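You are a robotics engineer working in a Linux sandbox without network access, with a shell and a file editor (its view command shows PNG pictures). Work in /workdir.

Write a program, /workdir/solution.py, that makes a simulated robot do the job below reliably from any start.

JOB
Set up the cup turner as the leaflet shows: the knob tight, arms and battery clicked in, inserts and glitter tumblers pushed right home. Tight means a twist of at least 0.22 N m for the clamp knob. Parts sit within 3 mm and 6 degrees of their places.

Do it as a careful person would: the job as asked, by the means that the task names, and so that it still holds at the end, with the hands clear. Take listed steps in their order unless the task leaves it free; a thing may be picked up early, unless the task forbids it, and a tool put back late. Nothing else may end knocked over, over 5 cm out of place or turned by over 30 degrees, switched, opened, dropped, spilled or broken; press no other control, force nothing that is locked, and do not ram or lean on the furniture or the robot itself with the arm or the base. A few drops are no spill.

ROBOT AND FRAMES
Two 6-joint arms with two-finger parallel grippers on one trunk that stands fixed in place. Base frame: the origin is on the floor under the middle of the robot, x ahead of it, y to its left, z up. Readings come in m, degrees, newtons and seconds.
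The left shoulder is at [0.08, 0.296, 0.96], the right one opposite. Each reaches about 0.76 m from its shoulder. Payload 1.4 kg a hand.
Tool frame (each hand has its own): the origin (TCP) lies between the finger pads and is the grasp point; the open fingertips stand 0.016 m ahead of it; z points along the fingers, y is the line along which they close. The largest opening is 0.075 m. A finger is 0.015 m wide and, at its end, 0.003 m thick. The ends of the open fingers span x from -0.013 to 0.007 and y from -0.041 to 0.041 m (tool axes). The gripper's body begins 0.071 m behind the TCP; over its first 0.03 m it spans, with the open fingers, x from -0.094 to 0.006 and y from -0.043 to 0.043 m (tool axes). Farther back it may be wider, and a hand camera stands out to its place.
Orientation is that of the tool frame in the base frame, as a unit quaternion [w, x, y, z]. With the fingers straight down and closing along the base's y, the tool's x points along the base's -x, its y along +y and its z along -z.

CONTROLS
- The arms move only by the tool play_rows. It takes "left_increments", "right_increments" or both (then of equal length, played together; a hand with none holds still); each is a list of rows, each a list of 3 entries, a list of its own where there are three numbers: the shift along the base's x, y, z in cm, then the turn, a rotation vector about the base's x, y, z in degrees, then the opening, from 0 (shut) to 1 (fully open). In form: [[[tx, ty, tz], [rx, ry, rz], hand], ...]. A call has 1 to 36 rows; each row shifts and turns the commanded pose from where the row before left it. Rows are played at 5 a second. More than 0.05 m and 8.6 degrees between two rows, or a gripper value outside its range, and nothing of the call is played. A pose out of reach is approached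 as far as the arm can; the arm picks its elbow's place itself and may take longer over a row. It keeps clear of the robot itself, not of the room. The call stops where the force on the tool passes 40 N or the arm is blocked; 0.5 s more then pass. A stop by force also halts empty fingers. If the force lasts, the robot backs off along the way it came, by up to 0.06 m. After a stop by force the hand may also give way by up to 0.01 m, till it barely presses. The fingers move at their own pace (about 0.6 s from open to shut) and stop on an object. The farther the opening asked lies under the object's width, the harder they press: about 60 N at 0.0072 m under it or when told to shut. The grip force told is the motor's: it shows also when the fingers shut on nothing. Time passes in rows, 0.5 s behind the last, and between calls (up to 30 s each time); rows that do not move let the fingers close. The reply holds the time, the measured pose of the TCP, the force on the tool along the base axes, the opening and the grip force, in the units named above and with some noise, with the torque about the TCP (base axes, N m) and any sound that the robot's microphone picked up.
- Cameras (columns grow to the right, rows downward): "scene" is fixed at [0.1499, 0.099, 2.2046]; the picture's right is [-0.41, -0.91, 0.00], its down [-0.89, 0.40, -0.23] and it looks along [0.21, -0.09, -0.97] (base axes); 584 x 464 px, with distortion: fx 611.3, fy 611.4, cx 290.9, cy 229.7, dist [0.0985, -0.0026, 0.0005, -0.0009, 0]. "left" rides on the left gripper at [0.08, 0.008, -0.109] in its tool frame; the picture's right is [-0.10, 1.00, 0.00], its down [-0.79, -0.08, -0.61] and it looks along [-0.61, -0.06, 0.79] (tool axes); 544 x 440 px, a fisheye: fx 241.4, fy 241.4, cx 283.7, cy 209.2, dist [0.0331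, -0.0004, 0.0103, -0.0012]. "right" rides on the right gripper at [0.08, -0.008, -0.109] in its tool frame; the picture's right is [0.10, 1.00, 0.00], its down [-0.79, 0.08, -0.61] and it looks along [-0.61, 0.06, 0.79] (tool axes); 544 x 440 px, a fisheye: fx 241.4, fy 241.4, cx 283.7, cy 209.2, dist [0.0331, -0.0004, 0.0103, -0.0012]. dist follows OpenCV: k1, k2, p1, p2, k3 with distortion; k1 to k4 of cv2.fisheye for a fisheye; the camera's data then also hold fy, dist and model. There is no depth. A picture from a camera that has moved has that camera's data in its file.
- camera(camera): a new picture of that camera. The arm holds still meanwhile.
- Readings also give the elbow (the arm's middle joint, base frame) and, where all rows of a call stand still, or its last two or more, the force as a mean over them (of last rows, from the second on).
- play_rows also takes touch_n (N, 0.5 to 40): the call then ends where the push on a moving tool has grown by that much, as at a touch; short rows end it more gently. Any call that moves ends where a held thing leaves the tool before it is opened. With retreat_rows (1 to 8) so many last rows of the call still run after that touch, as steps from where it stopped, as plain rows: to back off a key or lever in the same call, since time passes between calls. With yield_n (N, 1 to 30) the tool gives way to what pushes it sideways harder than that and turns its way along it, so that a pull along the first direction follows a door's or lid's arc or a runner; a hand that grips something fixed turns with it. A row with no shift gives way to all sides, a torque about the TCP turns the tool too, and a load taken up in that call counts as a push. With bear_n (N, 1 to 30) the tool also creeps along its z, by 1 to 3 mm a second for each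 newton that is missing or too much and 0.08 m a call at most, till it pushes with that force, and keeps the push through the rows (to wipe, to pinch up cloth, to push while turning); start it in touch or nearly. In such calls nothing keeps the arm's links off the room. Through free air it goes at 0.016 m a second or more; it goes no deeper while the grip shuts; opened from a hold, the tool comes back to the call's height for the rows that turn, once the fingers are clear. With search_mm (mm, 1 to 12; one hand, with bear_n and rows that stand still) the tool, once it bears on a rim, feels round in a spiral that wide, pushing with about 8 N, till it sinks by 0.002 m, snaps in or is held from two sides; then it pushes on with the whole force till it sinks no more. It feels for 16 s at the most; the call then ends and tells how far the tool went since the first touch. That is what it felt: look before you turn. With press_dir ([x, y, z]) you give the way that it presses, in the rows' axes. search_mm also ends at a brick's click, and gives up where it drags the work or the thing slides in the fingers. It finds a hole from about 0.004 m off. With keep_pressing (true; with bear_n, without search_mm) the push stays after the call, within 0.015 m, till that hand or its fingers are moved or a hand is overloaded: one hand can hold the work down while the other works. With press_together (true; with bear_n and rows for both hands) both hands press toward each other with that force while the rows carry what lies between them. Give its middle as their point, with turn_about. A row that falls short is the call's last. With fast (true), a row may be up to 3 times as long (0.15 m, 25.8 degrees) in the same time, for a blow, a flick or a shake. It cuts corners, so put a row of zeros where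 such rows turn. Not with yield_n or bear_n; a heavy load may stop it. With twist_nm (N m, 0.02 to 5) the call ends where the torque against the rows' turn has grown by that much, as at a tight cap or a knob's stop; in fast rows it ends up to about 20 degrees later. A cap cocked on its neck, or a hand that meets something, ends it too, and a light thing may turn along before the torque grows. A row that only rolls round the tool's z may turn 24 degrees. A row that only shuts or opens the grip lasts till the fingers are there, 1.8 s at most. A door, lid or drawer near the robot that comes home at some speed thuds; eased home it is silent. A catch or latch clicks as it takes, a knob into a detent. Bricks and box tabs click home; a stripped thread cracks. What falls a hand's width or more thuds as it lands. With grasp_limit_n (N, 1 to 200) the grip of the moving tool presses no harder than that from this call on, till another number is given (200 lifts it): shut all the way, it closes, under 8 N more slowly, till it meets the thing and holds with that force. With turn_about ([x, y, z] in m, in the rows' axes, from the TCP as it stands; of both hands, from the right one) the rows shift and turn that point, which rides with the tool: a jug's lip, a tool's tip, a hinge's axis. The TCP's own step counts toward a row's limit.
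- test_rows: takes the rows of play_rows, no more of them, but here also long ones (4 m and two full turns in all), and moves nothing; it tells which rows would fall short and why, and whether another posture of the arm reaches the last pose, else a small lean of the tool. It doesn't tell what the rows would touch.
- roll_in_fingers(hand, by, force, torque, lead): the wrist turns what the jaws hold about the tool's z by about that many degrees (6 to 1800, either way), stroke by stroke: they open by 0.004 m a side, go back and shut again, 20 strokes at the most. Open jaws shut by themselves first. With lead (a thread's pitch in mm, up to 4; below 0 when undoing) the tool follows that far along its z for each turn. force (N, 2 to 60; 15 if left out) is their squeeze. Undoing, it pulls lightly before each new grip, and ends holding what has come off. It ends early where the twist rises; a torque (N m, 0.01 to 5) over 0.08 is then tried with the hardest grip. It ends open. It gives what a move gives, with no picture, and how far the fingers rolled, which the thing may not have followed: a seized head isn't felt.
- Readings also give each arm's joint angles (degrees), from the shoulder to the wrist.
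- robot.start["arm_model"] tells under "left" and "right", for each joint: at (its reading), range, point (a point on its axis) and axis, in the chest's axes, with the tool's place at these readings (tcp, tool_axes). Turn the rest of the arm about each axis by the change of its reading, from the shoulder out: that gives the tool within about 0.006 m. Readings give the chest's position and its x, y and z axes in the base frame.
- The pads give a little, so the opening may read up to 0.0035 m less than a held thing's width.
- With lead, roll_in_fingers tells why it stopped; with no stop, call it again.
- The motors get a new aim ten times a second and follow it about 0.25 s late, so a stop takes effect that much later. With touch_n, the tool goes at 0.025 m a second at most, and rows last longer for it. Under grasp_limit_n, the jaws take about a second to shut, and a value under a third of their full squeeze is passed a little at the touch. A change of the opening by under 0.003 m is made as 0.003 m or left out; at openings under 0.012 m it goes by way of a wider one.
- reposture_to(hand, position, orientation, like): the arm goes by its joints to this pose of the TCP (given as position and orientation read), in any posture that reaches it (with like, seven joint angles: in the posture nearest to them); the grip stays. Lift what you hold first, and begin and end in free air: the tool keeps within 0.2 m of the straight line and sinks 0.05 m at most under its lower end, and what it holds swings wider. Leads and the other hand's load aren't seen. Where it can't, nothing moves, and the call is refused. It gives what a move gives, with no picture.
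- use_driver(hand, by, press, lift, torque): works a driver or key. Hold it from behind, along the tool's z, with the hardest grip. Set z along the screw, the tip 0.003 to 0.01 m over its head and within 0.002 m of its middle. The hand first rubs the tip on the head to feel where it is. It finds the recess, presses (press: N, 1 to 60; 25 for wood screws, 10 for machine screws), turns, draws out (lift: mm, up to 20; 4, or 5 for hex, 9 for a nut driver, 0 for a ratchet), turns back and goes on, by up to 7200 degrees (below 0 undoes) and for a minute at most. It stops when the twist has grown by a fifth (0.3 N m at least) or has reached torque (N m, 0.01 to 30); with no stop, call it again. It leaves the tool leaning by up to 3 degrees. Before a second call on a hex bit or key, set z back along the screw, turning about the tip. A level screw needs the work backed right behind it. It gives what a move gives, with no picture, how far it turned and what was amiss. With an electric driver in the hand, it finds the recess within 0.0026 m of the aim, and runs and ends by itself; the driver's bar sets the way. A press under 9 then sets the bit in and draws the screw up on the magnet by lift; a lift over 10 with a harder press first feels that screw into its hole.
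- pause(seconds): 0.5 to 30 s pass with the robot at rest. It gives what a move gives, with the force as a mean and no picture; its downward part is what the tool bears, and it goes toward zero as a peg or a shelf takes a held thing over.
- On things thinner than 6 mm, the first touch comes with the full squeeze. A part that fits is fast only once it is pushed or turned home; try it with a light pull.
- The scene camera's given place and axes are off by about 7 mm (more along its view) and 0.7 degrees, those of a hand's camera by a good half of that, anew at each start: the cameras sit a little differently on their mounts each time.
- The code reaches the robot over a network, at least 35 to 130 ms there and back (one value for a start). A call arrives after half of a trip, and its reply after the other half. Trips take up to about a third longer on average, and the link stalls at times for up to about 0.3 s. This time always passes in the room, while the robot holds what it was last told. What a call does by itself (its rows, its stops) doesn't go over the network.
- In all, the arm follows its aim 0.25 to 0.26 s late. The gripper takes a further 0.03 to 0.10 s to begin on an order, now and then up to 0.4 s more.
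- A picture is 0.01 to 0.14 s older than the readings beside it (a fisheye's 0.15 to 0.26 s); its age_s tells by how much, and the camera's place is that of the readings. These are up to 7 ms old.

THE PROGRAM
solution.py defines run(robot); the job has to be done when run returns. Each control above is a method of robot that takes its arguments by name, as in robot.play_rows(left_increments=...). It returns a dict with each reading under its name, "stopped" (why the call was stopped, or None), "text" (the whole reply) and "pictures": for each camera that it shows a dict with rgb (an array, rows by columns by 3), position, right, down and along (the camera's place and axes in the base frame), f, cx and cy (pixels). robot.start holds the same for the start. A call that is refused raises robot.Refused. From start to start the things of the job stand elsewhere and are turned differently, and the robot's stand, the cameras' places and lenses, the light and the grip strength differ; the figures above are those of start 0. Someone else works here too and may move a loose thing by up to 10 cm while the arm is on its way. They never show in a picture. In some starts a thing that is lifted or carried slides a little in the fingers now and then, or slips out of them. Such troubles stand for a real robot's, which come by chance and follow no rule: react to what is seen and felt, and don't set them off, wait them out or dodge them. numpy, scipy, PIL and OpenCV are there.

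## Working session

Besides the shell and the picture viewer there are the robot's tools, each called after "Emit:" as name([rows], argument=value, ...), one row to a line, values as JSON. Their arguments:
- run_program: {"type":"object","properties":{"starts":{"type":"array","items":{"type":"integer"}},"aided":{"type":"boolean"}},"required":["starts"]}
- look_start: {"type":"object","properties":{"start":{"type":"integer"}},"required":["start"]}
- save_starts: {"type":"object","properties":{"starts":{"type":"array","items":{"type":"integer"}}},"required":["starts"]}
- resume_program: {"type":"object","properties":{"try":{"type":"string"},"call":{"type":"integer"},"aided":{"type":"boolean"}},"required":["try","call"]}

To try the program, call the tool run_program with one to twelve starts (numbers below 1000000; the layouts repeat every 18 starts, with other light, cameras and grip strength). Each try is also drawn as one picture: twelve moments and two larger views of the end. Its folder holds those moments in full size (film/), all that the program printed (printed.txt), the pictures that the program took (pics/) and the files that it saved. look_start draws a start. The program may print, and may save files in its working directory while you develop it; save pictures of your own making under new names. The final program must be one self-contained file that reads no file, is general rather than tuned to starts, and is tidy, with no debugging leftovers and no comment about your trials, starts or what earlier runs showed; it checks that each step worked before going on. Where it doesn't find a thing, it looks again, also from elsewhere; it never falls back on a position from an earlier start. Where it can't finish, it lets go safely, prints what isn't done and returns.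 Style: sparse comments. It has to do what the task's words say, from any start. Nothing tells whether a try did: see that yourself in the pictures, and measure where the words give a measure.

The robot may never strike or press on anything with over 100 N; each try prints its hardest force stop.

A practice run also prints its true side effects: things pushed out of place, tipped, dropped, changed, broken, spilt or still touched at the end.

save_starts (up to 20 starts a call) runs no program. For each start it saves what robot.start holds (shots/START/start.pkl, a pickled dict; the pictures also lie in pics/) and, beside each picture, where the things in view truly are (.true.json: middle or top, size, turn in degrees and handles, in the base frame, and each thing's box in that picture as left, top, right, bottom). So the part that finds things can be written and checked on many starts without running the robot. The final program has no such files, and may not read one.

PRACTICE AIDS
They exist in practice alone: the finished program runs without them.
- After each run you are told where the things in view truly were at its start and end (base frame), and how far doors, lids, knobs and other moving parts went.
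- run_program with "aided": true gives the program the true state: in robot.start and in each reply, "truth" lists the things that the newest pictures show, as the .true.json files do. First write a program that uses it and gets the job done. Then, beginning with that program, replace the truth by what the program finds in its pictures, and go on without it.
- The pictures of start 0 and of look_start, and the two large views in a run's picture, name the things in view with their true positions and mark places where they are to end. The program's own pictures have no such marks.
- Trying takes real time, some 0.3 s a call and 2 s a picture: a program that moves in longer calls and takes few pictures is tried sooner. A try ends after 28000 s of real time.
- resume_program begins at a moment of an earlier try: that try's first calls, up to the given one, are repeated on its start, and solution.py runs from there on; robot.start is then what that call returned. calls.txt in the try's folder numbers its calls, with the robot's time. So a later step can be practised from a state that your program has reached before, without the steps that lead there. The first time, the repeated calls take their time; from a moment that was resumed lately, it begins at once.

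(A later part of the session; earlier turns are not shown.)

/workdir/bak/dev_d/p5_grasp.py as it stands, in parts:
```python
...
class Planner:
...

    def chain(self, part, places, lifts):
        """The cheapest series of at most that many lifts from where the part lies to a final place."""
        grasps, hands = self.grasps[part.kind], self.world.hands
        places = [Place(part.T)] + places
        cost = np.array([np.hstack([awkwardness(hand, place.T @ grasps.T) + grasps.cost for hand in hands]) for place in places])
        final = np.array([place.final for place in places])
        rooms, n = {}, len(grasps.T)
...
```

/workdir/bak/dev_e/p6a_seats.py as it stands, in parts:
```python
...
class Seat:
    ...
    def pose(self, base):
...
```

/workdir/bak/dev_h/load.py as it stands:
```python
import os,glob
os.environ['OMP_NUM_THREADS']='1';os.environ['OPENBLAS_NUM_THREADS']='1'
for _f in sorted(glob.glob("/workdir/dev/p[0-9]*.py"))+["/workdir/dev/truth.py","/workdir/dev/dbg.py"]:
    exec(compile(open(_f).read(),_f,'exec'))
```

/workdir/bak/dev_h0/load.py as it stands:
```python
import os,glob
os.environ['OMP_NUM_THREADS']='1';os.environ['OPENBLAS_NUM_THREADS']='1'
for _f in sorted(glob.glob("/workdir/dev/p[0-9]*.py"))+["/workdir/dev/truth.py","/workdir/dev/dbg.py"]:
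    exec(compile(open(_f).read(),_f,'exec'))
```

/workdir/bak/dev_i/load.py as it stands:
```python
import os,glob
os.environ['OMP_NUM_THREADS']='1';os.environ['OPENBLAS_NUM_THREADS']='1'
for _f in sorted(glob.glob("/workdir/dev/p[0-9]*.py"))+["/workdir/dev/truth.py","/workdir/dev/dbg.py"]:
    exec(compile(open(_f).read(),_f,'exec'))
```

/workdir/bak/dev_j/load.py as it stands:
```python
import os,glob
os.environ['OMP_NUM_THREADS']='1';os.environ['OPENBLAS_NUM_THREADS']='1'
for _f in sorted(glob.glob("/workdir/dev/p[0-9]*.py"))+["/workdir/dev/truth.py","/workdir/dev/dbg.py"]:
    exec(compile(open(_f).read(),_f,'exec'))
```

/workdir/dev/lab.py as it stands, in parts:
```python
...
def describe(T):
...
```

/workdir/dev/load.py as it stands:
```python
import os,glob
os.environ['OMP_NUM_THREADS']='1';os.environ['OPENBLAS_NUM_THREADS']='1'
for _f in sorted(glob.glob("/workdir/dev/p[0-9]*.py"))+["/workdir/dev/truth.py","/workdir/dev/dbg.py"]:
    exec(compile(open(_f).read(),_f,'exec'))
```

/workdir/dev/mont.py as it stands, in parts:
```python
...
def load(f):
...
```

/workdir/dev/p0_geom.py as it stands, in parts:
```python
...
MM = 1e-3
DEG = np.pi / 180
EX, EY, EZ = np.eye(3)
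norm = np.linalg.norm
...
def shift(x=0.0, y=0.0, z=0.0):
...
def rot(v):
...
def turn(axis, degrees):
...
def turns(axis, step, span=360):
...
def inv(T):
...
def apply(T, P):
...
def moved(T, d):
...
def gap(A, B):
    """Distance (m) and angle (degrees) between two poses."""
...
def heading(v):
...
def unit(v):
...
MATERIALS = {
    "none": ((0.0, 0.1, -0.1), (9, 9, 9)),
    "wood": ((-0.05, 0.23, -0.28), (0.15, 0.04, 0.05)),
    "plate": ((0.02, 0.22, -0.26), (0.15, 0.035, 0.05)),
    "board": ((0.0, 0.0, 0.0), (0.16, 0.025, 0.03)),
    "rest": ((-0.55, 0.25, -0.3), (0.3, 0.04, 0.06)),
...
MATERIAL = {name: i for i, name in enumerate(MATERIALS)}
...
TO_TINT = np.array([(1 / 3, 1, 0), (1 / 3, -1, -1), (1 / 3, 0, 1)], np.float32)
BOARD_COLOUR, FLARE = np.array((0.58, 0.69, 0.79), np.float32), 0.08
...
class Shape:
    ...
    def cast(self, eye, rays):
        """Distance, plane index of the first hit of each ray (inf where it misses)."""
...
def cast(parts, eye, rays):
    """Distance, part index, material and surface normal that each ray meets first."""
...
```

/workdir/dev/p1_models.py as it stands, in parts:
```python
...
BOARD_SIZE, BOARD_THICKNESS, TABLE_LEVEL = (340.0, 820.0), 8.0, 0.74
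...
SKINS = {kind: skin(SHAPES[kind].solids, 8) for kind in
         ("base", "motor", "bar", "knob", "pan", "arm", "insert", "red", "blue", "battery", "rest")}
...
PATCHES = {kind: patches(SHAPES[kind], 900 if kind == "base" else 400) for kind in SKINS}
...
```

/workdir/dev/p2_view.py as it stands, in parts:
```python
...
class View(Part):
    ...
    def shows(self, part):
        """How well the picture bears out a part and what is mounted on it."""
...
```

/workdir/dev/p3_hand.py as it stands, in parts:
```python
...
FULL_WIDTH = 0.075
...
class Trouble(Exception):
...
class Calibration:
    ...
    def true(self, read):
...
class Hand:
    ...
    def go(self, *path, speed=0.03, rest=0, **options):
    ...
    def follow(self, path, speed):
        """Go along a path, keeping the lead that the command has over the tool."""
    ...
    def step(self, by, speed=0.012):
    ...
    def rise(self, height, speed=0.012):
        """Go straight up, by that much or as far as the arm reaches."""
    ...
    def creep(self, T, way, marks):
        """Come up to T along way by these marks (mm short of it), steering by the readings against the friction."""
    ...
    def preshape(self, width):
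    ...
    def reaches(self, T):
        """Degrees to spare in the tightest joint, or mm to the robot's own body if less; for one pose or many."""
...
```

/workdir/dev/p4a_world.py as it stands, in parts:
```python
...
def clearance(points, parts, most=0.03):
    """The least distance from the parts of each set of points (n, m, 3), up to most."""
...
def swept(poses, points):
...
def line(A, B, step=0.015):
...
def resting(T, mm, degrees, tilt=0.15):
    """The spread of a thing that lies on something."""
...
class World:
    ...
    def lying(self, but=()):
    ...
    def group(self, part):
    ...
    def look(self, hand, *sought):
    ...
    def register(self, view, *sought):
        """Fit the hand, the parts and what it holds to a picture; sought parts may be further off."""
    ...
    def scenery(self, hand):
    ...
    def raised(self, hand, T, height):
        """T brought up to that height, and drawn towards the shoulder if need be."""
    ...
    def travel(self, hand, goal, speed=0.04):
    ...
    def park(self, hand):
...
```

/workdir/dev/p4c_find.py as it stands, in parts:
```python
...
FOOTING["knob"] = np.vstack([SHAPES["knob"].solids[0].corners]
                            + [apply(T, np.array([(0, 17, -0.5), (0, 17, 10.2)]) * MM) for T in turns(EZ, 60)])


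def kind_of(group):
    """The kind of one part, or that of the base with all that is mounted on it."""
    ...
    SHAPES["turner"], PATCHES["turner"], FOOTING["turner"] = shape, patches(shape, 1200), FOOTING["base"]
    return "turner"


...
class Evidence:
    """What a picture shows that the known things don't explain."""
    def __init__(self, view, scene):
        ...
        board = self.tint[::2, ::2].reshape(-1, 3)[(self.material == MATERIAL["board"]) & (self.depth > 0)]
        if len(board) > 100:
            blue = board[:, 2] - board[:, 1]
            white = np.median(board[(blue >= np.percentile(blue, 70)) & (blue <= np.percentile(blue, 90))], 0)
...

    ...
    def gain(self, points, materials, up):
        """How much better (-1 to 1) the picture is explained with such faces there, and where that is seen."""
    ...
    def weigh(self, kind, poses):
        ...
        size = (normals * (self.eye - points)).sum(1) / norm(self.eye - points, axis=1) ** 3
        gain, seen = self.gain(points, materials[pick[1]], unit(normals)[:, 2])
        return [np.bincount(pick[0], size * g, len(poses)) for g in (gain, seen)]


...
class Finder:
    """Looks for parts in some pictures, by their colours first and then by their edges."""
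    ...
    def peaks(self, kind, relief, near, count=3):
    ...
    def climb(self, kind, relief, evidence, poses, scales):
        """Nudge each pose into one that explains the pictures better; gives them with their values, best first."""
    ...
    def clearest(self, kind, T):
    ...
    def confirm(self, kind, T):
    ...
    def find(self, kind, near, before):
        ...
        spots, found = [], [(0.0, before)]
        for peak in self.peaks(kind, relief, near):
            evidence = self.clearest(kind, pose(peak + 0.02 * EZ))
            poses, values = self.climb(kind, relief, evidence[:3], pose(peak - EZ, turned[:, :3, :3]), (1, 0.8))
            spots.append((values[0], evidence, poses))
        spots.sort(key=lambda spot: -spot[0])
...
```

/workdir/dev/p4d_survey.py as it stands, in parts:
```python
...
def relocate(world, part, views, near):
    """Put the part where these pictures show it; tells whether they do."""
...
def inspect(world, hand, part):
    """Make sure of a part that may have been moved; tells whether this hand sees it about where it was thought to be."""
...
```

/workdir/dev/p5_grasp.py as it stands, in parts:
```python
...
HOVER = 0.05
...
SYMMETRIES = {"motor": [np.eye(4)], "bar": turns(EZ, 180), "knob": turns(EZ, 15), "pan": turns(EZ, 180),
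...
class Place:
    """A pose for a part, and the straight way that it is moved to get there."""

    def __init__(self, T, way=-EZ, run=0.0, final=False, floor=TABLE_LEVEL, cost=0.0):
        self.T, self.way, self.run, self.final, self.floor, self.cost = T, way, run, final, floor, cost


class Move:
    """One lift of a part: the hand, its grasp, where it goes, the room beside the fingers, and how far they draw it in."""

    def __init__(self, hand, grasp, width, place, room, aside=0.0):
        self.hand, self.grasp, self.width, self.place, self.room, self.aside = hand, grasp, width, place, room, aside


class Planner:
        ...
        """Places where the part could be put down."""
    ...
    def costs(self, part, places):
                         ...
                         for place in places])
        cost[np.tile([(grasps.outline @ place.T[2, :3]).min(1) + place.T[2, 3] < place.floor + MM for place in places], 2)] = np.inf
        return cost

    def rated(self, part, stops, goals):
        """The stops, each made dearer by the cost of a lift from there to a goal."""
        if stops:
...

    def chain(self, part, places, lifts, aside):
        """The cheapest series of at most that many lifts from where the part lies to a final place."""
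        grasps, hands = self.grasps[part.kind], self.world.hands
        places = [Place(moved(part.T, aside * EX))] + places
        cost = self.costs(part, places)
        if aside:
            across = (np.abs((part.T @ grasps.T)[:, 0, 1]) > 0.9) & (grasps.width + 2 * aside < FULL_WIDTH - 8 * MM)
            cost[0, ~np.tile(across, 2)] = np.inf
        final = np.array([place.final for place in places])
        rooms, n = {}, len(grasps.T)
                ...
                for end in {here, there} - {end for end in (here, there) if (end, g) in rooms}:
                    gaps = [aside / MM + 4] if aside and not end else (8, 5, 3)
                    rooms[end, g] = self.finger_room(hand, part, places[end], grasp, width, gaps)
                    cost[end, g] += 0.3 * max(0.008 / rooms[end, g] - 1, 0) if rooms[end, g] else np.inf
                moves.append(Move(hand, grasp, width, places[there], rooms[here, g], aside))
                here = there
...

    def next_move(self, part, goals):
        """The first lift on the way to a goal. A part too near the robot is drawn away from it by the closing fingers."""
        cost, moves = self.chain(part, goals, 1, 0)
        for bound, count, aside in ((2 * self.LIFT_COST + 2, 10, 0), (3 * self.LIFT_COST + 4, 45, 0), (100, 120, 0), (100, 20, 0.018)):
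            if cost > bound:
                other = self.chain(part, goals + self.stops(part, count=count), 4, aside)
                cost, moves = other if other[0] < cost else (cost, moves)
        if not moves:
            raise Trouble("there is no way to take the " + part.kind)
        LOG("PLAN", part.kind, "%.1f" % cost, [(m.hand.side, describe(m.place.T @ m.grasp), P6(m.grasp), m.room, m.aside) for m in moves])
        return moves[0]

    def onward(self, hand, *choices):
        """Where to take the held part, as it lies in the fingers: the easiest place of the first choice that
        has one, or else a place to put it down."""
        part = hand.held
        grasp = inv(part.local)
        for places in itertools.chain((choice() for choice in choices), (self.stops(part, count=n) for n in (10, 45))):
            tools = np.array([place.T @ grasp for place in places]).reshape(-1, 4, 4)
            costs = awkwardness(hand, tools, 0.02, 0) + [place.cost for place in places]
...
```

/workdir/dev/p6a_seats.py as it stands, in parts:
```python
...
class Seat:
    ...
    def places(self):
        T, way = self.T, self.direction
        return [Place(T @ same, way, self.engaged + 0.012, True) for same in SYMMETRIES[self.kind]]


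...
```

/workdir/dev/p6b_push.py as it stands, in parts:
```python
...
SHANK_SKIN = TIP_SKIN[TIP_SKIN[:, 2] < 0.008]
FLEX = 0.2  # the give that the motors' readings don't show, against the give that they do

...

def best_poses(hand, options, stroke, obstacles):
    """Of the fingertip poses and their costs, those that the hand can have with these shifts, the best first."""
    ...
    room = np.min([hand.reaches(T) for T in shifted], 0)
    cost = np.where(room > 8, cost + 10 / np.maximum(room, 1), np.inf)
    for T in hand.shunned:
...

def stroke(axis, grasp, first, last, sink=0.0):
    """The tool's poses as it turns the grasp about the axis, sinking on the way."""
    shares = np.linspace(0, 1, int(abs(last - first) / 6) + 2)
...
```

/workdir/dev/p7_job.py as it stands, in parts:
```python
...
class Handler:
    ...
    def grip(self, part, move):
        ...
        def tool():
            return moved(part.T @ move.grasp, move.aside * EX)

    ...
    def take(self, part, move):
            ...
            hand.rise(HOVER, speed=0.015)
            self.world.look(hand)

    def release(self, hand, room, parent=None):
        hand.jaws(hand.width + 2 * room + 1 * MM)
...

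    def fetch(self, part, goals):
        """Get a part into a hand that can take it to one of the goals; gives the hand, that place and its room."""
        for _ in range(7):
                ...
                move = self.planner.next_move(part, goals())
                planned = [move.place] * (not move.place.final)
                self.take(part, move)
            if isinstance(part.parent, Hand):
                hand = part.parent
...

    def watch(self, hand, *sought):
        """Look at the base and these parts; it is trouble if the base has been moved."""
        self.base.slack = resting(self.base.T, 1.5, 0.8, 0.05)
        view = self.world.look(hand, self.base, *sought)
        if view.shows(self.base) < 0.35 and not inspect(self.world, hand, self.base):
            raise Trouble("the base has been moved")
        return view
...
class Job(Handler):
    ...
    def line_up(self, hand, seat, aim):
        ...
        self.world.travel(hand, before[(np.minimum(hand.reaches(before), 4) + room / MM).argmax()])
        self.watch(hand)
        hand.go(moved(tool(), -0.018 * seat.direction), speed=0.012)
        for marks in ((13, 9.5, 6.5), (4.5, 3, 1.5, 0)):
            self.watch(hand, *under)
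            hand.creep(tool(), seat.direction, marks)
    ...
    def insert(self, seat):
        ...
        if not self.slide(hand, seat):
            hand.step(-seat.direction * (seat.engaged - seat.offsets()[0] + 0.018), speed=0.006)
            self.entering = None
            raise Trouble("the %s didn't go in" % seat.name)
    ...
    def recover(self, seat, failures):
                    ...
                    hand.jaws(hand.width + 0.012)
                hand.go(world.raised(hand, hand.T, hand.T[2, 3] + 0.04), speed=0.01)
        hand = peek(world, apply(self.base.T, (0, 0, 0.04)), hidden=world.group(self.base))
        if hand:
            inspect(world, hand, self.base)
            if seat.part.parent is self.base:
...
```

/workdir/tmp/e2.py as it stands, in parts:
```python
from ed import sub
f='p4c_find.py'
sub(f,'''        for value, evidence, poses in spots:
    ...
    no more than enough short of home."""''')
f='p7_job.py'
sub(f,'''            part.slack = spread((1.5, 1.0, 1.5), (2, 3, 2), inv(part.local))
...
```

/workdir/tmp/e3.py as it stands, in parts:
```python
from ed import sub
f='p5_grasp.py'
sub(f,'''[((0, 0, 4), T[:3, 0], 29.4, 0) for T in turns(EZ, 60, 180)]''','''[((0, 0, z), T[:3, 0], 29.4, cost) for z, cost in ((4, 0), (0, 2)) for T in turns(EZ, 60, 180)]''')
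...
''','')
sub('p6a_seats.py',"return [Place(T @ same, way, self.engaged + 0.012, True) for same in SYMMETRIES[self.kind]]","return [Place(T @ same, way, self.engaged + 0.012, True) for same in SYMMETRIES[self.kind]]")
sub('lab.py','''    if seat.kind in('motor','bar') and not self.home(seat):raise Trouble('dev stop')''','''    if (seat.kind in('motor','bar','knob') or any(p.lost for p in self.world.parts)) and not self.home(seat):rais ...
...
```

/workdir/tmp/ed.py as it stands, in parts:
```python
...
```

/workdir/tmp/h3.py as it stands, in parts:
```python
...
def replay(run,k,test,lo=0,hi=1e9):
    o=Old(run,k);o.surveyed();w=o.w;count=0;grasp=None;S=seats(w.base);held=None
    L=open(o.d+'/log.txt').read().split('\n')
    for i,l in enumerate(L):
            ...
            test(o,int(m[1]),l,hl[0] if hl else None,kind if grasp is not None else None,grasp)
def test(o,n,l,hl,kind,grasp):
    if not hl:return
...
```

```bash
cd /workdir/tmp; grep -n "relocate base" ../runs/033_start2*/log.txt | awk '{print $1,$4,$6,$8}' | sed 's/..\/runs\/033_start//;s/\/log.txt//' | awk '$3<0.75' | tr '\n' ';' | cut -c1-2500; echo; cat > h5.py <<'EOF'
exec(open('h3.py').read().split("def test(")[0])
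names=list(MATERIALS)
def test(o,n,l,hl,kind,grasp):
    w=o.w
    if hl or n%3:return
    v=w.register(o.view(n),w.base);G=w.group(w.base)
    f=Finder(w,[v],G);k=kind_of(G);e=f.evidence[0]
    m,T=f.confirm(k,w.base.T)
    points,normals,materials=PATCHES[k];P=apply(T,points);N=normals@T[:3,:3].T
    pick=(N*(e.eye-P)).sum(1)>0;P,N,M=P[pick],N[pick],materials[pick]
    size=(N*(e.eye-P)).sum(1)/norm(e.eye-P,axis=1)**3
    g,seen=e.gain(P,M,unit(N)[:,2]);vis=cast(G,e.eye,unit(P-e.eye))[0]>norm(P-e.eye,axis=1)-2*MM
    tot=(size*seen).sum()
    print(n,len(G),'edge %.2f merit %.2f'%(v.shows(w.base),m),'visible share %.2f gain vis %.2f hidden %.2f'%((size*seen*vis).sum()/tot,(size*g*vis).sum()/(size*seen*vis).sum(),(size*g*~vis).sum()/(size*seen*~vis).sum()),' '.join('%s %.2f/%.2f'%(names[a],(size*seen*vis)[M==a].sum()/tot,(size*g*vis)[M==a].sum()/((size*seen*vis)[M==a].sum()+1e-9)) for a in np.unique(M)),flush=True)
replay(33,int(sys.argv[1]),test,int(sys.argv[2]),int(sys.argv[3]))
EOF
python3 h5.py 244 950 1500 2>&1 | tail -12 | cut -c1-260
```

```text
234:1382: 1 0.47 0.00;234:1385: 2 0.46 0.00;234:1388: 3 0.50 0.00;234:1391: 4 0.50 0.00;234:1394: 4 0.51 0.00;234:1397: 4 0.53 0.00;234:1402: 1 0.49 0.00;234:1405: 2 0.52 0.00;234:1409: 3 0.50 0.00;234:1412: 4 0.47 0.00;234:1415: 4 0.50 0.00;234:1419: 4 0.51 0.00;234:1423: 4 0.53 0.00;234:1428: 1 0.53 0.00;234:1434: 1 0.54 0.00;239:555: 1 0.20 0.90;244:1801: 1 0.40 0.00;244:1805: 2 0.47 0.00;244:1808: 3 0.44 0.00;244:1811: 4 0.44 0.00;244:1814: 4 0.46 0.00;244:1817: 4 0.47 0.00;244:1820: 4 0.47 0.00;244:1823: 4 0.50 0.00;244:1826: 4 0.50 0.00;244:1831: 4 0.50 0.00;244:1835: 4 0.56 0.00;244:1840: 1 0.51 0.00;250:873: 1 0.25 0.31;250:877: 2 0.26 0.00;250:880: 3 0.29 0.82;251:1124: 1 0.70 0.77;

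SURVEY base 1.44 rest 0.98 rest 0.68 red 1.20 blue 1.30 insert 1.46 insert 1.29 pan 1.44 pan 1.25 motor 1.33 motor 1.33 battery 1.37 bar 1.24 arm 1.31 arm 1.30 knob 1.15
957 10 edge 0.49 merit 0.99 visible share 0.65 gain vis 0.79 hidden -0.06 plate 0.29/0.88 black 0.13/0.45 grey 0.09/0.93 white 0.04/0.87 metal 0.00/0.00 alu 0.03/0.77 pink 0.06/0.88 green 0.00/0.00 bore 0.00/0.00
999 10 edge 0.37 merit 0.35 visible share 0.61 gain vis 0.42 hidden -0.69 plate 0.19/0.68 black 0.09/0.17 grey 0.02/0.85 white 0.04/0.12 metal 0.01/0.89 alu 0.03/0.41 pink 0.15/0.06 green 0.07/0.82 bore 0.00/1.00
1002 11 edge 0.51 merit 0.93 visible share 0.68 gain vis 1.00 hidden -0.77 plate 0.40/1.00 black 0.28/1.00 grey 0.00/0.00 white 0.00/0.00 metal 0.00/0.00 alu 0.00/0.00 pink 0.00/0.00 green 0.00/0.00
1056 11 edge 0.29 merit 0.03 visible share 0.58 gain vis 0.12 hidden -0.79 plate 0.15/0.40 black 0.07/0.05 grey 0.03/0.41 white 0.02/0.00 metal 0.01/0.72 alu 0.03/0.07 pink 0.11/0.23 green 0.16/-0.27 bore 0.01/0.27
1068 12 edge 0.41 merit 1.00 visible share 0.61 gain vis 0.79 hidden 0.33 plate 0.16/0.98 black 0.17/0.70 grey 0.16/0.93 white 0.00/0.00 metal 0.00/0.00 alu 0.05/0.36 pink 0.05/0.27 green 0.00/0.00 red 0.03/1.00
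1122 13 edge 0.44 merit 0.56 visible share 0.56 gain vis 0.66 hidden -0.57 plate 0.25/0.78 black 0.08/0.51 grey 0.03/1.00 white 0.00/0.00 metal 0.01/0.96 alu 0.00/0.00 pink 0.09/0.24 red 0.00/0.00 blue 0.10/0.75
1152 13 edge 0.59 merit 0.64 visible share 0.55 gain vis 0.64 hidden -0.67 plate 0.12/0.68 black 0.07/0.53 grey 0.03/0.55 white 0.00/0.00 metal 0.03/0.85 alu 0.04/0.80 pink 0.06/-0.01 red 0.08/0.94 blue 0.12/0.73
1164 13 edge 0.55 merit 0.49 visible share 0.37 gain vis 0.40 hidden -0.32 plate 0.00/0.00 black 0.05/0.90 grey 0.05/0.28 white 0.02/0.32 metal 0.00/0.00 alu 0.07/0.65 pink 0.02/-0.62 red 0.03/0.25 blue 0.11/0.30
1185 13 edge 0.54 merit 0.56 visible share 0.49 gain vis 0.67 hidden -0.60 plate 0.10/0.78 black 0.06/0.56 grey 0.06/0.75 white 0.00/0.87 metal 0.01/1.00 alu 0.03/0.97 pink 0.08/0.11 red 0.12/0.94 blue 0.03/0.26
1245 14 edge 0.44 merit -0.45 visible share 0.52 gain vis -0.82 hidden -0.94 plate 0.02/-1.00 black 0.04/-0.84 label 0.00/0.00 grey 0.07/-1.00 white 0.00/-1.00 metal 0.02/-0.64 alu 0.06/-1.00 pink 0.05/-0.92 red 0.11/-1.00 blue 0.15/-0.49 orange 0.00/0.00
1254 14 edge 0.37 merit 0.36 visible share 0.50 gain vis 0.72 hidden -0.72 plate 0.08/0.91 black 0.03/0.67 label 0.00/0.80 grey 0.04/0.86 white 0.00/0.57 metal 0.03/0.83 alu 0.04/0.58 pink 0.04/-0.40 red 0.08/0.82 blue 0.12/0.84 orange 0.02/0.97
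```

```bash
cd /workdir/tmp; cat > e12.py <<'EOF'
from ed import sub
# self-occlusion of the assembled turner
sub('p4c_find.py','''                            + [apply(T, np.array([(0, 17, -0.5), (0, 17, 10.2)]) * MM) for T in turns(EZ, 60)])
''','''                            + [apply(T, np.array([(0, 17, -0.5), (0, 17, 10.2)]) * MM) for T in turns(EZ, 60)])
SIGHTS = np.array([(T @ turn(EY, -up))[:3, 0] for up in range(15, 90, 15) for T in turns(EZ, 20 if up < 70 else 60)])
EXPOSED = {}  # for each of those lines of sight, the patches that the thing doesn't hide itself
''')
sub('p4c_find.py','''    return "turner"
''','''    rays = [PATCHES["turner"][0] - 5 * sight for sight in SIGHTS]
    EXPOSED["turner"] = np.array([shape.cast(5 * sight, unit(r))[0] > norm(r, axis=1) - 2 * MM for sight, r in zip(SIGHTS, rays)])
    return "turner"
''')
sub('p4c_find.py','''        gain, seen = self.gain(points, materials[pick[1]], unit(normals)[:, 2])
''','''        if kind in EXPOSED:
            sight = np.einsum("ni,nij->nj", self.eye - points, poses[pick[0], :3, :3])
            size *= EXPOSED[kind][(sight @ SIGHTS.T).argmax(1), pick[1]]
        gain, seen = self.gain(points, materials[pick[1]], unit(normals)[:, 2])
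''')
# slid parts
sub('p7_job.py','''        world.look(hand)
        hand.creep(place.T @ inv(part.local), -EZ, (18, 10, 5, 1.5, -1.5))
''','''        before = part.local
        world.look(hand)
        if gap(before, part.local)[1] > 10:
            raise Trouble("the %s has slid in the fingers" % part.kind)
        hand.creep(place.T @ inv(part.local), -EZ, (18, 10, 5, 1.5, -1.5))
''')
sub('p7_job.py','''        """Look at the base and these parts; it is trouble if the base has been moved."""
        self.base.slack = resting(self.base.T, 1.5, 0.8, 0.05)
        view = self.world.look(hand, self.base, *sought)
        if view.shows(self.base) < 0.35 and not inspect(self.world, hand, self.base):
''','''        """Look at the base and these parts; it is trouble if the base has been moved, or a held part has slid."""
        view = self.glance(hand, *sought)
        if not hand.firm:
            raise Trouble("the %s has slid in the fingers" % hand.held.kind)
        if view.shows(self.base) < 0.35 and not inspect(self.world, hand, self.base):
''')
sub('p7_job.py','''    def watch(self, hand, *sought):
''','''    def glance(self, hand, *sought):
        self.base.slack = resting(self.base.T, 1.5, 0.8, 0.05)
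        return self.world.look(hand, self.base, *sought)

    def watch(self, hand, *sought):
''')
sub('p7_job.py','''        self.watch(hand)
        LOG("SLID", seat.name, "travel %.1f" % (travel / MM), "offsets %.1f %.1f %.1f" % tuple(np.divide(seat.offsets(), (MM, MM, 1))))
        return seat.offsets()[0] < seat.enough
''','''        view = self.glance(hand)
        seen = view.shows(self.base) > 0.35 or relocate(self.world, self.base, [view], self.base.T[:3, 3])
        LOG("SLID", seat.name, "travel %.1f" % (travel / MM), "offsets %.1f %.1f %.1f" % tuple(np.divide(seat.offsets(), (MM, MM, 1))), seen)
        return self.world.link.clicked or seen and seat.offsets()[0] < seat.enough and seat.offsets()[1] < 0.012
''')
sub('p7_job.py','''            hand.step(-seat.direction * (seat.engaged - seat.offsets()[0] + 0.018), speed=0.006)
''','''            hand.step(-seat.direction * (max(seat.engaged - seat.offsets()[0], 0) + 0.018), speed=0.006)
''')
sub('p7_job.py','''                hand.go(world.raised(hand, hand.T, hand.T[2, 3] + 0.04), speed=0.01)
''','''                hand.go(world.raised(hand, hand.T, hand.T[2, 3] + 0.04), speed=0.01)
            if not hand.firm:
                self.put(hand, *self.planner.onward(hand))
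''')
# arm by its flats, no aside
sub('p5_grasp.py','''    """A pose for a part, and the straight way that it is moved to get there."""

    def __init__(self, T, way=-EZ, run=0.0, final=False, floor=TABLE_LEVEL, cost=0.0):
        self.T, self.way, self.run, self.final, self.floor, self.cost = T, way, run, final, floor, cost
''','''    """A pose for a part, the straight way that it is moved to get there, and the narrowest grip that will do."""

    def __init__(self, T, way=-EZ, run=0.0, final=False, floor=TABLE_LEVEL, cost=0.0, narrowest=0.0):
        self.T, self.way, self.run, self.final, self.floor, self.cost, self.narrowest = T, way, run, final, floor, cost, narrowest
''')
sub('p6a_seats.py','''        return [Place(T @ same, way, self.engaged + 0.012, True) for same in SYMMETRIES[self.kind]]
''','''        narrowest = 0.02 * (self.kind == "arm")  # held by its round neck, an arm rolls out of line with the square shaft
        return [Place(T @ same, way, self.engaged + 0.012, True, narrowest=narrowest) for same in SYMMETRIES[self.kind]]
''')
sub('p5_grasp.py','''        cost[np.tile([(grasps.outline @ place.T[2, :3]).min(1) + place.T[2, 3] < place.floor + MM for place in places], 2)] = np.inf
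''','''        cost[np.tile([((grasps.outline @ place.T[2, :3]).min(1) + place.T[2, 3] < place.floor + MM) | (grasps.width < place.narrowest)
                      for place in places], 2)] = np.inf
''')
sub('p5_grasp.py','''    """One lift of a part: the hand, its grasp, where it goes, the room beside the fingers, and how far they draw it in."""

    def __init__(self, hand, grasp, width, place, room, aside=0.0):
        self.hand, self.grasp, self.width, self.place, self.room, self.aside = hand, grasp, width, place, room, aside
''','''    """One lift of a part: the hand, its grasp, where it goes, and the room beside the fingers."""

    def __init__(self, hand, grasp, width, place, room):
        self.hand, self.grasp, self.width, self.place, self.room = hand, grasp, width, place, room
''')
sub('p5_grasp.py','def chain(self, part, places, lifts, aside):','def chain(self, part, places, lifts):')
sub('p5_grasp.py','''        places = [Place(moved(part.T, aside * EX))] + places
        cost = self.costs(part, places)
        if aside:
            across = (np.abs((part.T @ grasps.T)[:, 0, 1]) > 0.9) & (grasps.width + 2 * aside < FULL_WIDTH - 8 * MM)
            cost[0, ~np.tile(across, 2)] = np.inf
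''','''        places = [Place(part.T)] + places
        cost = self.costs(part, places)
''')
sub('p5_grasp.py','''                    gaps = [aside / MM + 4] if aside and not end else (8, 5, 3)
                    rooms[end, g] = self.finger_room(hand, part, places[end], grasp, width, gaps)
''','''                    rooms[end, g] = self.finger_room(hand, part, places[end], grasp, width)
''')
sub('p5_grasp.py','places[there], rooms[here, g], aside))','places[there], rooms[here, g]))')
sub('p5_grasp.py','''        """The first lift on the way to a goal. A part too near the robot is drawn away from it by the closing fingers."""
        cost, moves = self.chain(part, goals, 1, 0)
        for bound, count, aside in ((2 * self.LIFT_COST + 2, 10, 0), (3 * self.LIFT_COST + 4, 45, 0), (100, 120, 0), (100, 20, 0.018)):
            if cost > bound:
                other = self.chain(part, goals + self.stops(part, count=count), 4, aside)
                cost, moves = other if other[0] < cost else (cost, moves)
        if not moves:
            raise Trouble("there is no way to take the " + part.kind)
        LOG("PLAN", part.kind, "%.1f" % cost, [(m.hand.side, describe(m.place.T @ m.grasp), P6(m.grasp), m.room, m.aside) for m in moves])
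        return moves[0]
''','''        """The first lift on the way to a goal, if there is one."""
        if not self.takeable(part, Place(part.T)):
            return None
        cost, moves = self.chain(part, goals, 1)
        for bound, count in ((2 * self.LIFT_COST + 2, 10), (3 * self.LIFT_COST + 4, 45), (100, 120)):
            if cost > bound:
                other = self.chain(part, goals + self.stops(part, count=count), 4)
                cost, moves = other if other[0] < cost else (cost, moves)
        LOG("PLAN", part.kind, "%.1f" % cost, [(m.hand.side, describe(m.place.T @ m.grasp), P6(m.grasp), float(m.room)) for m in moves])
        return moves[0] if moves else None
''')
sub('p5_grasp.py','''    def rated(self, part, stops, goals):
''','''    def takeable(self, part, place, tries=1000):
        """Whether one of the so many easiest grasps has room at that place."""
        grasps, cost = self.grasps[part.kind], self.costs(part, [place])[0]
        n = len(grasps.T)
        return any(self.finger_room(self.world.hands[g // n], part, place, grasps.T[g % n], grasps.width[g % n])
                   for g in np.argsort(cost)[:min(tries, np.isfinite(cost).sum())])

    def rated(self, part, stops, goals):
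''')
sub('p5_grasp.py','''        for places in itertools.chain((choice() for choice in choices), (self.stops(part, count=n) for n in (10, 45))):
''','''        for places in itertools.chain((choice() for choice in choices if hand.firm), (self.stops(part, count=n) for n in (10, 45))):
            places = [place for place in places if hand.width >= place.narrowest]
''')
sub('p5_grasp.py','''        has one, or else a place to put it down."""''','''        has one; else, or if it has slid far, a place to put it down."""''')
sub('p7_job.py','return moved(part.T @ move.grasp, move.aside * EX)','return part.T @ move.grasp')
sub('p7_job.py','''                planned = [move.place] * (not move.place.final)
                self.take(part, move)
''','''                if move:
                    planned = [move.place] * (not move.place.final)
                    self.take(part, move)
                else:
                    self.nudge(part)
''')
sub('p7_job.py','''    def fetch(self, part, goals):
''','''    def nudge(self, part):
        """Push a part that can't be taken where it lies a little way with the fingertips."""
        world, start = self.world, part.T
        hand, tool, by = plan_nudge(self.planner, part)
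        LOG("NUDGE", part.kind, hand.side, describe(tool), by / MM)
        world.park(world.other(hand))
        hand.preshape(TIPS)
        hand.shunned.append(tool)
        world.travel(hand, moved(tool, 0.03 * EZ))
        if inspect(world, hand, part):
            tool = moved(tool, (part.T - start)[:3, 3] * (1, 1, 0))
            hand.creep(tool, -EZ, (18, 9, 3, 0))
            hand.follow(line(tool, moved(tool, by + CLEAR * unit(by))), 0.005)
            hand.step(-CLEAR * unit(by))
            hand.rise(HOVER)
            part.T = moved(part.T, by)
            inspect(world, hand, part)
        hand.shunned.pop()

    def fetch(self, part, goals):
''')
sub('p6b_push.py','''def stroke(axis, grasp, first, last, sink=0.0):
''','''def nudges(planner, part):
    """The shifts that a part has room for, first those that leave it the easiest to take however it turns on the way."""
    world, skin, found = planner.world, apply(part.T, SKINS[part.kind]) + 3 * MM * EZ, []
    obstacles = world.fixtures + world.lying([part])
    needed = min(clearance(skin[None], obstacles)[0], 2 * MM) - 0.5 * MM
    for T, far in itertools.product(turns(EZ, 30), (0.03, 0.05, 0.08)):
        by = T[:3, 0] * far
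        there, middle = (apply(inv(world.board.T), part.T[:3, 3] + s * by)[:2] for s in (1, 0))
        brink = [(np.abs(p) - np.array(BOARD_SIZE) * MM / 2).max() for p in (there, middle)]
        if brink[0] < max(brink[1], -0.015) and clearance(skin + np.linspace(0, by, 9)[:, None], obstacles).min() > needed:
            places = [Place(pose(part.T[:3, 3] + by, (turn(EZ, a) @ part.T)[:3, :3])) for a in (-12, 0, 12)]
            cost = np.minimum(np.sort(planner.costs(part, places))[:, :8], 8).mean()
            found.append((cost + 20 * far - 2 * sum(planner.takeable(part, place, 15) for place in places), len(found), by))
    return [by for _, _, by in sorted(found)]


def plan_nudge(planner, part):
    """A hand, the pose from which its fingertips set out, and the shift that they give the part."""
    world, skin = planner.world, apply(part.T, SKINS[part.kind])
    low, high = skin[:, 2].min(), skin[:, 2].max()
    middle = np.r_[apply(part.T, part.shape.centre)[:2], (low + high) / 2]
    for by in nudges(planner, part):
        way, options, found = unit(by), [], []
        point = middle + way * (cast([part], middle - 0.2 * way, way[None])[0].clip(0, 0.2)[0] - 0.2 - CLEAR)
        for yaw, tilt, roll in itertools.product(range(-180, 180, 20), (0, 15, 30, 45, 60), range(-90, 91, 30)):
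            T = touching(point, way, yaw, tilt, roll)
            T = moved(T, (max(low + 3 * MM, 0.7 * low + 0.3 * high - 3 * MM) - apply(T, TIP_CORNERS)[:, 2].min()) * EZ)
            options.append((T, tilt / 40 + abs(roll) / 60))
        options = [option for option, room in zip(options, clearance(swept([T for T, _ in options], TIP_SKIN), [part])) if room > 3 * MM]
        for hand in world.hands * bool(options):
            stroke = [0.03 * EZ] + list(np.linspace(0, by + CLEAR * way, 4))
            poses, costs = best_poses(hand, options, stroke, world.fixtures + world.lying([part]), 4)
            found += [(cost, len(found), hand, T) for T, cost in zip(poses[:1], costs)]
        if found:
            return (*min(found)[2:], by)
    raise Trouble("there is no way to take the " + part.kind)


def stroke(axis, grasp, first, last, sink=0.0):
''')
sub('p6b_push.py','def best_poses(hand, options, stroke, obstacles):','def best_poses(hand, options, stroke, obstacles, least=8):')
sub('p6b_push.py','np.where(room > 8, cost','np.where(room > least, cost')
sub('p6b_push.py','''FLEX = 0.2 ''','''CLEAR = 0.008  # how far the fingertips keep off a part before they nudge it
FLEX = 0.2 ''')
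EOF
python3 e12.py; sed -i 's/            stroke = \[0.03 \* EZ\] + list/            shifts = [0.03 * EZ] + list/; s/best_poses(hand, options, stroke, world.fixtures + world.lying(\[part\]), 4)/best_poses(hand, options, shifts, world.fixtures + world.lying([part]), 4)/' ../dev/p6b_push.py; cd ..; dev/build.sh; cd tmp; cat > h6.py <<'EOF'
exec(open('h3.py').read().split("def test(")[0])
def test(o,n,l,hl,kind,grasp):
    w=o.w
    if hl or n%3:return
    v=w.register(o.view(n),w.base);T=w.base.T;print(n,'edge %.2f'%v.shows(w.base))
    for d in (np.eye(4),shift(10,0),shift(-60,70)@turn(EZ,15)):
        t0=time.process_time();w.base.T=T@d;ok=relocate(w,w.base,[v],w.base.T[:3,3]);print('      ',ok,P6(inv(T)@w.base.T),'%.0fs'%(time.process_time()-t0))
    w.base.T=T
replay(33,int(sys.argv[1]),test,int(sys.argv[2]),int(sys.argv[3]))
EOF
python3 h6.py 244 1100 1500 2>&1 | tail -36 | cut -c1-160; grep -n "PLAN bar\|TROUBLE\|GRIP bar" ../runs/033_start247/log.txt | cut -c1-200 | head; cat c1.py | head -30
```

```text
       False [-60.0 70.0 0.0|0.0 0.0 15.0] 3s
1152 edge 0.58
  relocate base 1 stayed 1.35 found 1.58 [0.3 0.1 -0.5|-0.0 -0.2 -0.1]
       True [0.3 0.1 -0.5|-0.0 -0.2 -0.1] 7s
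  relocate base 1 stayed 1.35 found 1.56 [-9.7 0.1 -0.5|-0.0 -0.2 -0.1]
       True [0.3 0.1 -0.5|-0.0 -0.2 -0.1] 7s
  relocate base 1 stayed -0.82 found 0.00 [0.0 0.0 0.0|0.0 0.0 0.0]
       False [-60.0 70.0 0.0|0.0 0.0 15.0] 3s
1164 edge 0.57
  relocate base 1 stayed 0.99 found 0.39 [-20.6 163.0 -1.7|-0.2 -0.1 158.8]
       True [0.0 0.0 -0.0|-0.0 -0.0 0.0] 4s
  relocate base 1 stayed 0.88 found 1.00 [-9.6 -1.9 -1.2|-0.4 -0.2 -0.1]
       True [0.1 -0.0 -0.0|-0.0 -0.0 0.0] 5s
  relocate base 1 stayed -0.48 found 0.87 [-11.4 32.9 -1.9|0.2 -0.1 -165.1]
       True [-79.5 98.8 -1.9|0.2 -0.0 -150.1] 3s
1185 edge 0.54
  relocate base 1 stayed 1.16 found 0.78 [-14.0 -1.2 -1.6|0.3 0.4 -1.1]
       True [-0.0 0.1 -0.0|-0.0 0.0 -0.1] 4s
  relocate base 1 stayed 1.14 found 0.75 [-173.1 -98.4 -2.3|0.1 -0.2 -29.8]
       True [0.1 0.0 -0.0|-0.0 -0.0 -0.1] 4s
  relocate base 1 stayed -0.45 found 0.00 [0.0 0.0 0.0|0.0 0.0 0.0]
       False [-60.0 70.0 0.0|0.0 0.0 15.0] 3s
1245 edge 0.44
  relocate base 1 stayed -0.43 found 1.02 [-124.7 -116.2 -2.1|-0.1 -0.1 124.1]
       True [-124.7 -116.2 -2.1|-0.1 -0.1 124.1] 4s
  relocate base 1 stayed -0.44 found 0.40 [-79.1 -177.1 -2.0|0.1 -0.2 1.8]
       False [10.0 0.0 0.0|0.0 0.0 0.0] 4s
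  relocate base 1 stayed -0.93 found 0.35 [-211.3 -111.9 -110.3|0.2 -0.1 -104.3]
       False [-60.0 70.0 -0.0|0.0 0.0 15.0] 4s
1254 edge 0.37
  relocate base 1 stayed 1.07 found 1.16 [1.3 0.5 -0.9|-0.0 -0.4 -0.2]
       True [0.0 0.0 -0.0|-0.0 0.0 -0.0] 6s
  relocate base 1 stayed 1.11 found 1.20 [-8.8 0.5 -0.9|-0.0 -0.4 -0.2]
       True [0.1 0.0 -0.0|-0.0 -0.0 -0.0] 7s
  relocate base 1 stayed -0.70 found 0.74 [-115.9 19.9 -1.9|-0.2 -0.2 142.7]
       False [-60.0 70.0 0.0|-0.0 0.0 15.0] 4s
227:TROUBLE clamp bar there is no way to take the bar
233:TROUBLE clamp bar there is no way to take the bar
238:TROUBLE clamp bar there is no way to take the bar
243:TROUBLE clamp bar there is no way to take the bar
exec(open('/workdir/dev/load.py').read())
def LOG(*a):print(*a)
def P6(T): return '[%s|%s]'%(' '.join('%.1f'%v for v in T[:3,3]*1e3),' '.join('%.1f'%v for v in rotvec(T)/DEG))
w=fake_world(0);pl=Planner(w)
B=w.board.T
w.base.T=B@shift(-80,-6)
bar=[p for p in w.parts if p.kind=='bar'][0]
S=seats(w.base)
ms=[p for p in w.parts if p.kind=='motor']
for m,s in zip(ms,S):m.parent=w.base;m.local=s.local;s.part=m
for dz,tilt in ((0,0),(-0.6,0),(-1,0.5)):
    bar.T=B@shift(-65,-360,5+dz)@turn(EZ,-91.5)@turn(EX,tilt)
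    print(bar.T[:3,3])
    g=pl.grasps['bar']
    for h in w.hands:
        print(h.side,np.isfinite(awkwardness(h,bar.T@g.T)).sum(),[np.isfinite(awkwardness(h,p.T@g.T)).sum() for p in S[2].places()])
    print(len(pl.stops(bar,count=10)),len(pl.stops(bar,count=45)))
    try:pl.next_move(bar,S[2].places())
    except Trouble as e:print(e)
print('----')
for dy in (10,20):
  w.base.T=B@shift(-80+dy,-6+dy)
  st=pl.stops(bar,count=45)
  L=w.hands[0];Rr=w.hands[1]
  both=[(p,np.isfinite(awkwardness(L,p.T@g.T)).sum(),np.isfinite(awkwardness(Rr,p.T@g.T)).sum()) for p in st]
  seen=set()
  for p,a,b in both:
    k=tuple((apply(inv(B),p.T[:3,3])[:2]*1e3).round())
    if a and b and k not in seen:seen.add(k);print(k,heading(p.T[:3,0]).round(),a,b)
  t0=time.time()
```

```bash
cd /workdir/tmp; cat > e13.py <<'EOF'
from ed import sub
sub('p4c_find.py','''        if len(board) > 100:
''','''        board = board[board[:, 2] - board[:, 1] < 0.5]  # bluer still is a tumbler
        if len(board) > 100:
''')
sub('p4c_find.py','''        for peak in self.peaks(kind, relief, near):
            evidence = self.clearest(kind, pose(peak + 0.02 * EZ))
            poses, values = self.climb(kind, relief, evidence[:3], pose(peak - EZ, turned[:, :3, :3]), (1, 0.8))
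''','''        starts = [(peak, pose(peak - EZ, turned[:, :3, :3])) for peak in self.peaks(kind, relief, near)]
        if kind == "turner":
            starts.append((before[:3, 3], np.array([before @ shift(x, y) for x, y in itertools.product(range(-90, 91, 30), repeat=2)])))
        for spot, poses in starts:
            evidence = self.clearest(kind, pose(spot + 0.02 * EZ))
            poses, values = self.climb(kind, relief, evidence[:3], poses, (1, 0.8))
''')
EOF
python3 e13.py; sed -i 's/for d in (np.eye(4),shift(10,0),shift(-60,70)@turn(EZ,15)):/for d in (np.eye(4),shift(-60,70)@turn(EZ,15),shift(80,30)):/; s/relocate(w,w.base,\[v\],w.base.T\[:3,3\]);print(/relocate(w,w.base,[v],w.base.T[:3,3]);print(/' h6.py
python3 h6.py 244 1100 1500 2>&1 | cut -c1-100 | awk '/relocate/{printf "%s/%s ",$5,$7;next}{print}' > h6.txt &
python3 - <<'EOF'
exec(open('rp.py').read().split("if __name__")[0])
import glob
vals=[]
for k in (234,244,247,250,240,248):
    o=Old(33,k);vs=o.surveyed();w=o.w
    for v in vs[::5]:
        e=Evidence(v,w.scenery(v.hand));raw=np.log((v.smooth+FLARE)/(BOARD_COLOUR+FLARE))@TO_TINT
        b=raw[::2,::2].reshape(-1,3)[(e.material==MATERIAL['board'])&(e.depth>0)];vals.append(np.percentile(b[:,2]-b[:,1],(10,50,90)).round(2))
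print(np.array(vals).T)
EOF
wait; cat h6.txt
```

```text
SURVEY base 1.49 rest 0.84 rest 0.82 red 1.26 blue 1.32 insert 1.38 insert 1.38 pan 1.37 pan 1.29 motor 1.47 motor 1.42 battery 1.08 bar 1.51 arm 1.38 arm 1.34 knob 0.89
SURVEY base 1.26 rest 0.87 rest 0.82 red 1.35 blue 1.28 insert 1.40 insert 1.36 pan 1.43 pan 1.36 motor 1.55 motor 1.52 battery 1.63 bar 1.39 arm 1.44 arm 1.52 knob 1.23
[[-0.17 -0.19 -0.05 -0.07 -0.15 -0.11 -0.05 -0.14 -0.13 -0.19 -0.12 -0.07]
 [-0.12 -0.14  0.   -0.01 -0.09 -0.08 -0.   -0.05 -0.1  -0.14 -0.08 -0.01]
 [-0.08 -0.1   0.05  0.04 -0.05 -0.03  0.04 -0.   -0.04 -0.06 -0.02  0.04]]
1122 edge 0.34
1.06/1.31        True [3.9 3.6 -1.5|0.4 -0.8 -1.4] 7s
-0.43/1.30        True [3.9 3.6 -1.5|0.5 -0.8 -1.4] 6s
-0.26/1.31        True [3.9 3.5 -1.5|0.4 -0.8 -1.4] 6s
1152 edge 0.58
1.29/1.36        True [0.0 -0.0 -0.0|-0.0 -0.1 -0.0] 8s
-0.78/1.46        True [0.3 0.1 -0.4|-0.0 -0.2 -0.1] 7s
-0.44/1.39        True [0.3 0.0 -0.4|-0.0 -0.1 -0.1] 8s
1164 edge 0.57
1.01/1.11        True [0.0 0.0 -0.0|-0.0 -0.0 -0.0] 6s
-0.38/1.07        True [0.4 -1.5 -1.0|-0.3 -0.2 -0.1] 6s
-0.91/0.69        False [80.0 30.0 0.0|0.0 0.0 0.0] 7s
1185 edge 0.54
1.17/1.34        True [0.9 -1.0 -0.9|0.1 -0.1 0.1] 6s
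-0.49/1.40        True [0.9 -1.0 -1.0|0.2 -0.2 0.1] 6s
-0.67/1.36        True [0.8 -1.0 -0.9|0.1 -0.1 0.1] 7s
1245 edge 0.44
1.04/1.11        True [0.0 -0.0 -0.0|-0.0 -0.0 -0.0] 7s
-0.82/1.22        True [0.3 0.3 -0.6|-0.0 -0.1 0.0] 7s
-0.55/1.21        True [0.5 0.4 -0.8|0.0 -0.1 0.0] 8s
1254 edge 0.37
0.99/1.17        True [0.8 0.3 -0.6|-0.1 -0.2 -0.2] 11s
-0.78/1.22        True [0.8 0.3 -0.6|-0.1 -0.2 -0.2] 7s
-0.45/1.27        True [0.8 0.3 -0.6|-0.1 -0.2 -0.2] 8s
```

```bash
cd /workdir/tmp; cat > n1.py <<'EOF'
exec(open('rp.py').read().split("if __name__")[0])
def describe(T):
    z=T[:3,2];return 't%d/y%d'%(np.degrees(np.arccos(-z[2])),heading(-T[:3,0]))
def LOG(*a):print('    ',*[str(x)[:200] for x in a])
def attempt(w,pl,p,goals):
    for k in range(3):
        t0=time.time();m=pl.next_move(p,goals)
        if m:print('  ok %.0fs'%(time.time()-t0));return
        try:h,T,by=plan_nudge(pl,p)
        except Trouble as e:print('  ',e,'%.0fs'%(time.time()-t0));return
        print('  nudge',h.side,describe(T),P6(T),by*1e3,'reach %.0f'%h.reaches(T),'%.0fs'%(time.time()-t0),flush=True);p.T=moved(p.T,by)
o=Old(33,int(sys.argv[1]));o.surveyed();w=o.w;pl=Planner(w)
for l in open(o.d+'/log.txt'):
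    if l.startswith('DRAGGED'):
        a,b=l[8:].strip().strip('[]').split('|');w.base.T=w.board.T@pose(np.array(a.split(),float)*MM,rot(np.array(b.split(),float)*DEG))
kind,count=('bar',2) if o.k==247 else ('battery',12)
o.mount(count);p=[p for p in w.parts if p.kind==kind][0];T0=p.T;print(P6(T0),P6(w.board.T))
for a in (0,-15,-30,25):
    print('turn',a);p.T=pose(T0[:3,3],(turn(EZ,a)@T0)[:3,:3]);attempt(w,pl,p,o.S[count].places())
EOF
python3 n1.py 247 > n1a.txt 2>&1 & python3 n1.py 234; wait; cat n1a.txt
```

```text
[676.7 -133.5 762.4|-62.2 78.9 -79.2] [521.3 103.3 748.0|0.0 0.0 1.5]
turn 0
  nudge right t45/y67 [664.1 -94.0 771.1|-69.2 119.8 -28.7] [ -0. -50.   0.] reach 32 5s
     PLAN battery 13.4 [('right', 't40/y-59', '[0.0 -11.7 0.6|-39.0 39.0 83.7]', 0.008), ('right', 't50/y92', '[0.0 -11.7 13.4|-97.5 97.5 45.5]', 0.008)]
  ok 19s
turn -15
  nudge right t45/y0 [690.1 -175.7 771.0|-12.2 139.0 33.2] [-40.    69.28   0.  ] reach 12 4s
     PLAN battery 14.0 [('right', 't40/y30', '[6.4 -11.7 0.0|-86.0 -31.3 31.3]', 0.008), ('right', 't50/y92', '[0.0 -11.7 13.4|-97.5 97.5 45.5]', 0.008)]
  ok 18s
turn -30
     PLAN battery 14.8 [('right', 't40/y30', '[6.4 -3.7 0.0|-86.0 -31.3 31.3]', 0.008), ('right', 't50/y92', '[0.0 -11.7 13.4|-97.5 97.5 45.5]', 0.008)]
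  ok 16s
turn 25
     PLAN battery 13.4 [('right', 't40/y-59', '[0.0 -11.7 0.6|-39.0 39.0 83.7]', 0.008), ('right', 't50/y92', '[0.0 -11.7 13.4|-97.5 97.5 45.5]', 0.008)]
  ok 12s
[200.9 116.1 752.4|-0.6 -10.7 -8.2] [366.4 23.1 748.0|0.0 0.0 -1.0]
turn 0
  nudge left t29/y-49 [207.6 212.8 764.9|-68.8 -147.5 39.5] [ -0. -30.   0.] reach 17 2s
  nudge left t29/y-49 [207.6 182.8 764.9|-68.8 -147.5 39.5] [ -0. -30.   0.] reach 17 8s
  nudge left t0/y29 [201.9 148.6 763.7|46.6 -173.9 -0.0] [ -0. -30.   0.] reach 4 8s
turn -15
   there is no way to take the bar 6s
turn -30
   there is no way to take the bar 7s
turn 25
   there is no way to take the bar 8s
```

```bash
cd /workdir; grep -n "TRUTH\|DRAG\|PUT\|SURVEY" runs/033_start247/log.txt | cut -c1-700; python3 -c "
import json
for t in json.load(open('shots/247/pics/000_scene.true.json'))['things']:print(t['name'],t['centre'],t['yaw'],t['tilt'])"
```

```text
1:TRUTH start [442.0 19.0 748.0|-0.0 -0.0 -93.0] base [ 0.  0. 59.] y0 t0; motor [-187.    4.   31.] y92 t90; pan [-388.  -77.    8.] y130 t0; insert [-274. -166.   30.] y92 t90; tumbler [277. -33.  35.] y92 t90; motor [167.   3.  31.] y-178 t90; pan [410.  83.   8.] y81 t11; insert [ 282. -143.   30.] y92 t90; tumbler [-279.  -55.   35.] y92 t90; bar [ -82. -240.    5.] y85 t0; arm [-168. -148.   12.] y92 t90; arm [ 175. -134.   12.] y92 t90; knob [ 118. -217.   10.] y21 t0; pack [311. 103.  15.] y-173 t90; rest [279. -77.   5.] y92 t0; board [  1. -69.  -4.] y92 t0
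16:SURVEY base 1.26 rest 0.87 rest 0.82 red 1.35 blue 1.28 insert 1.40 insert 1.36 pan 1.43 pan 1.36 motor 1.55 motor 1.52 battery 1.63 bar 1.39 arm 1.44 arm 1.52 knob 1.23
36:PUT motor [35.0 -200.0 31.0|0.0 0.0 -29.0] t19/y-30
50:DRAG right t30/y-3 28 [40.0 0.0 0.0|0.1 -0.2 -0.0]
74:DRAGGED [45.0 -2.2 0.3|-0.0 -0.0 -0.8]
251:TRUTH end [418.0 19.0 748.0|0.0 0.0 -2.0] base [ 0.  0. 59.] y0 t0; motor [53. 68. 63.] y0 t90; pan [-47. 391.   8.] y39 t0; insert [-137.  277.   30.] y1 t90; tumbler [ -13. -276.   35.] y1 t90; motor [ 54. -28.  63.] y0 t90; pan [  99. -411.    8.] y-10 t11; insert [-124. -279.   30.] y1 t90; tumbler [-26. 280.  35.] y1 t90; bar [-214.   87.    5.] y-6 t0; arm [-121.  172.   12.] y1 t90; arm [-113. -172.   12.] y1 t90; knob [-195. -113.   10.] y-70 t0; pack [ 122. -312.   15.] y96 t90; rest [ -58. -277.    5.] y1 t0; rest [-71. 279.   5.] y1 t0
turner base [0.442, 0.019, 0.807] 177.0 0
turner motor [0.456, 0.206, 0.779] -91.0 90
drip pan [0.385, 0.411, 0.756] -53.0 0
cup insert [0.291, 0.301, 0.778] -91.0 90
glitter tumbler [0.395, -0.256, 0.783] -91.0 90
turner motor [0.436, -0.148, 0.779] -1.0 90
drip pan [0.503, -0.395, 0.756] -102.0 11
cup insert [0.284, -0.255, 0.778] -91.0 90
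glitter tumbler [0.402, 0.3, 0.783] -91.0 90
clamp bar [0.207, 0.113, 0.753] -98.0 0
turner arm [0.303, 0.195, 0.76] -91.0 90
turner arm [0.299, -0.149, 0.76] -91.0 90
clamp knob [0.219, -0.087, 0.758] -162.0 0
battery pack [0.529, -0.297, 0.763] 4.0 90
cup rest [0.35, -0.256, 0.753] -91.0 0
work board [0.373, 0.022, 0.744] -91.0 0
```

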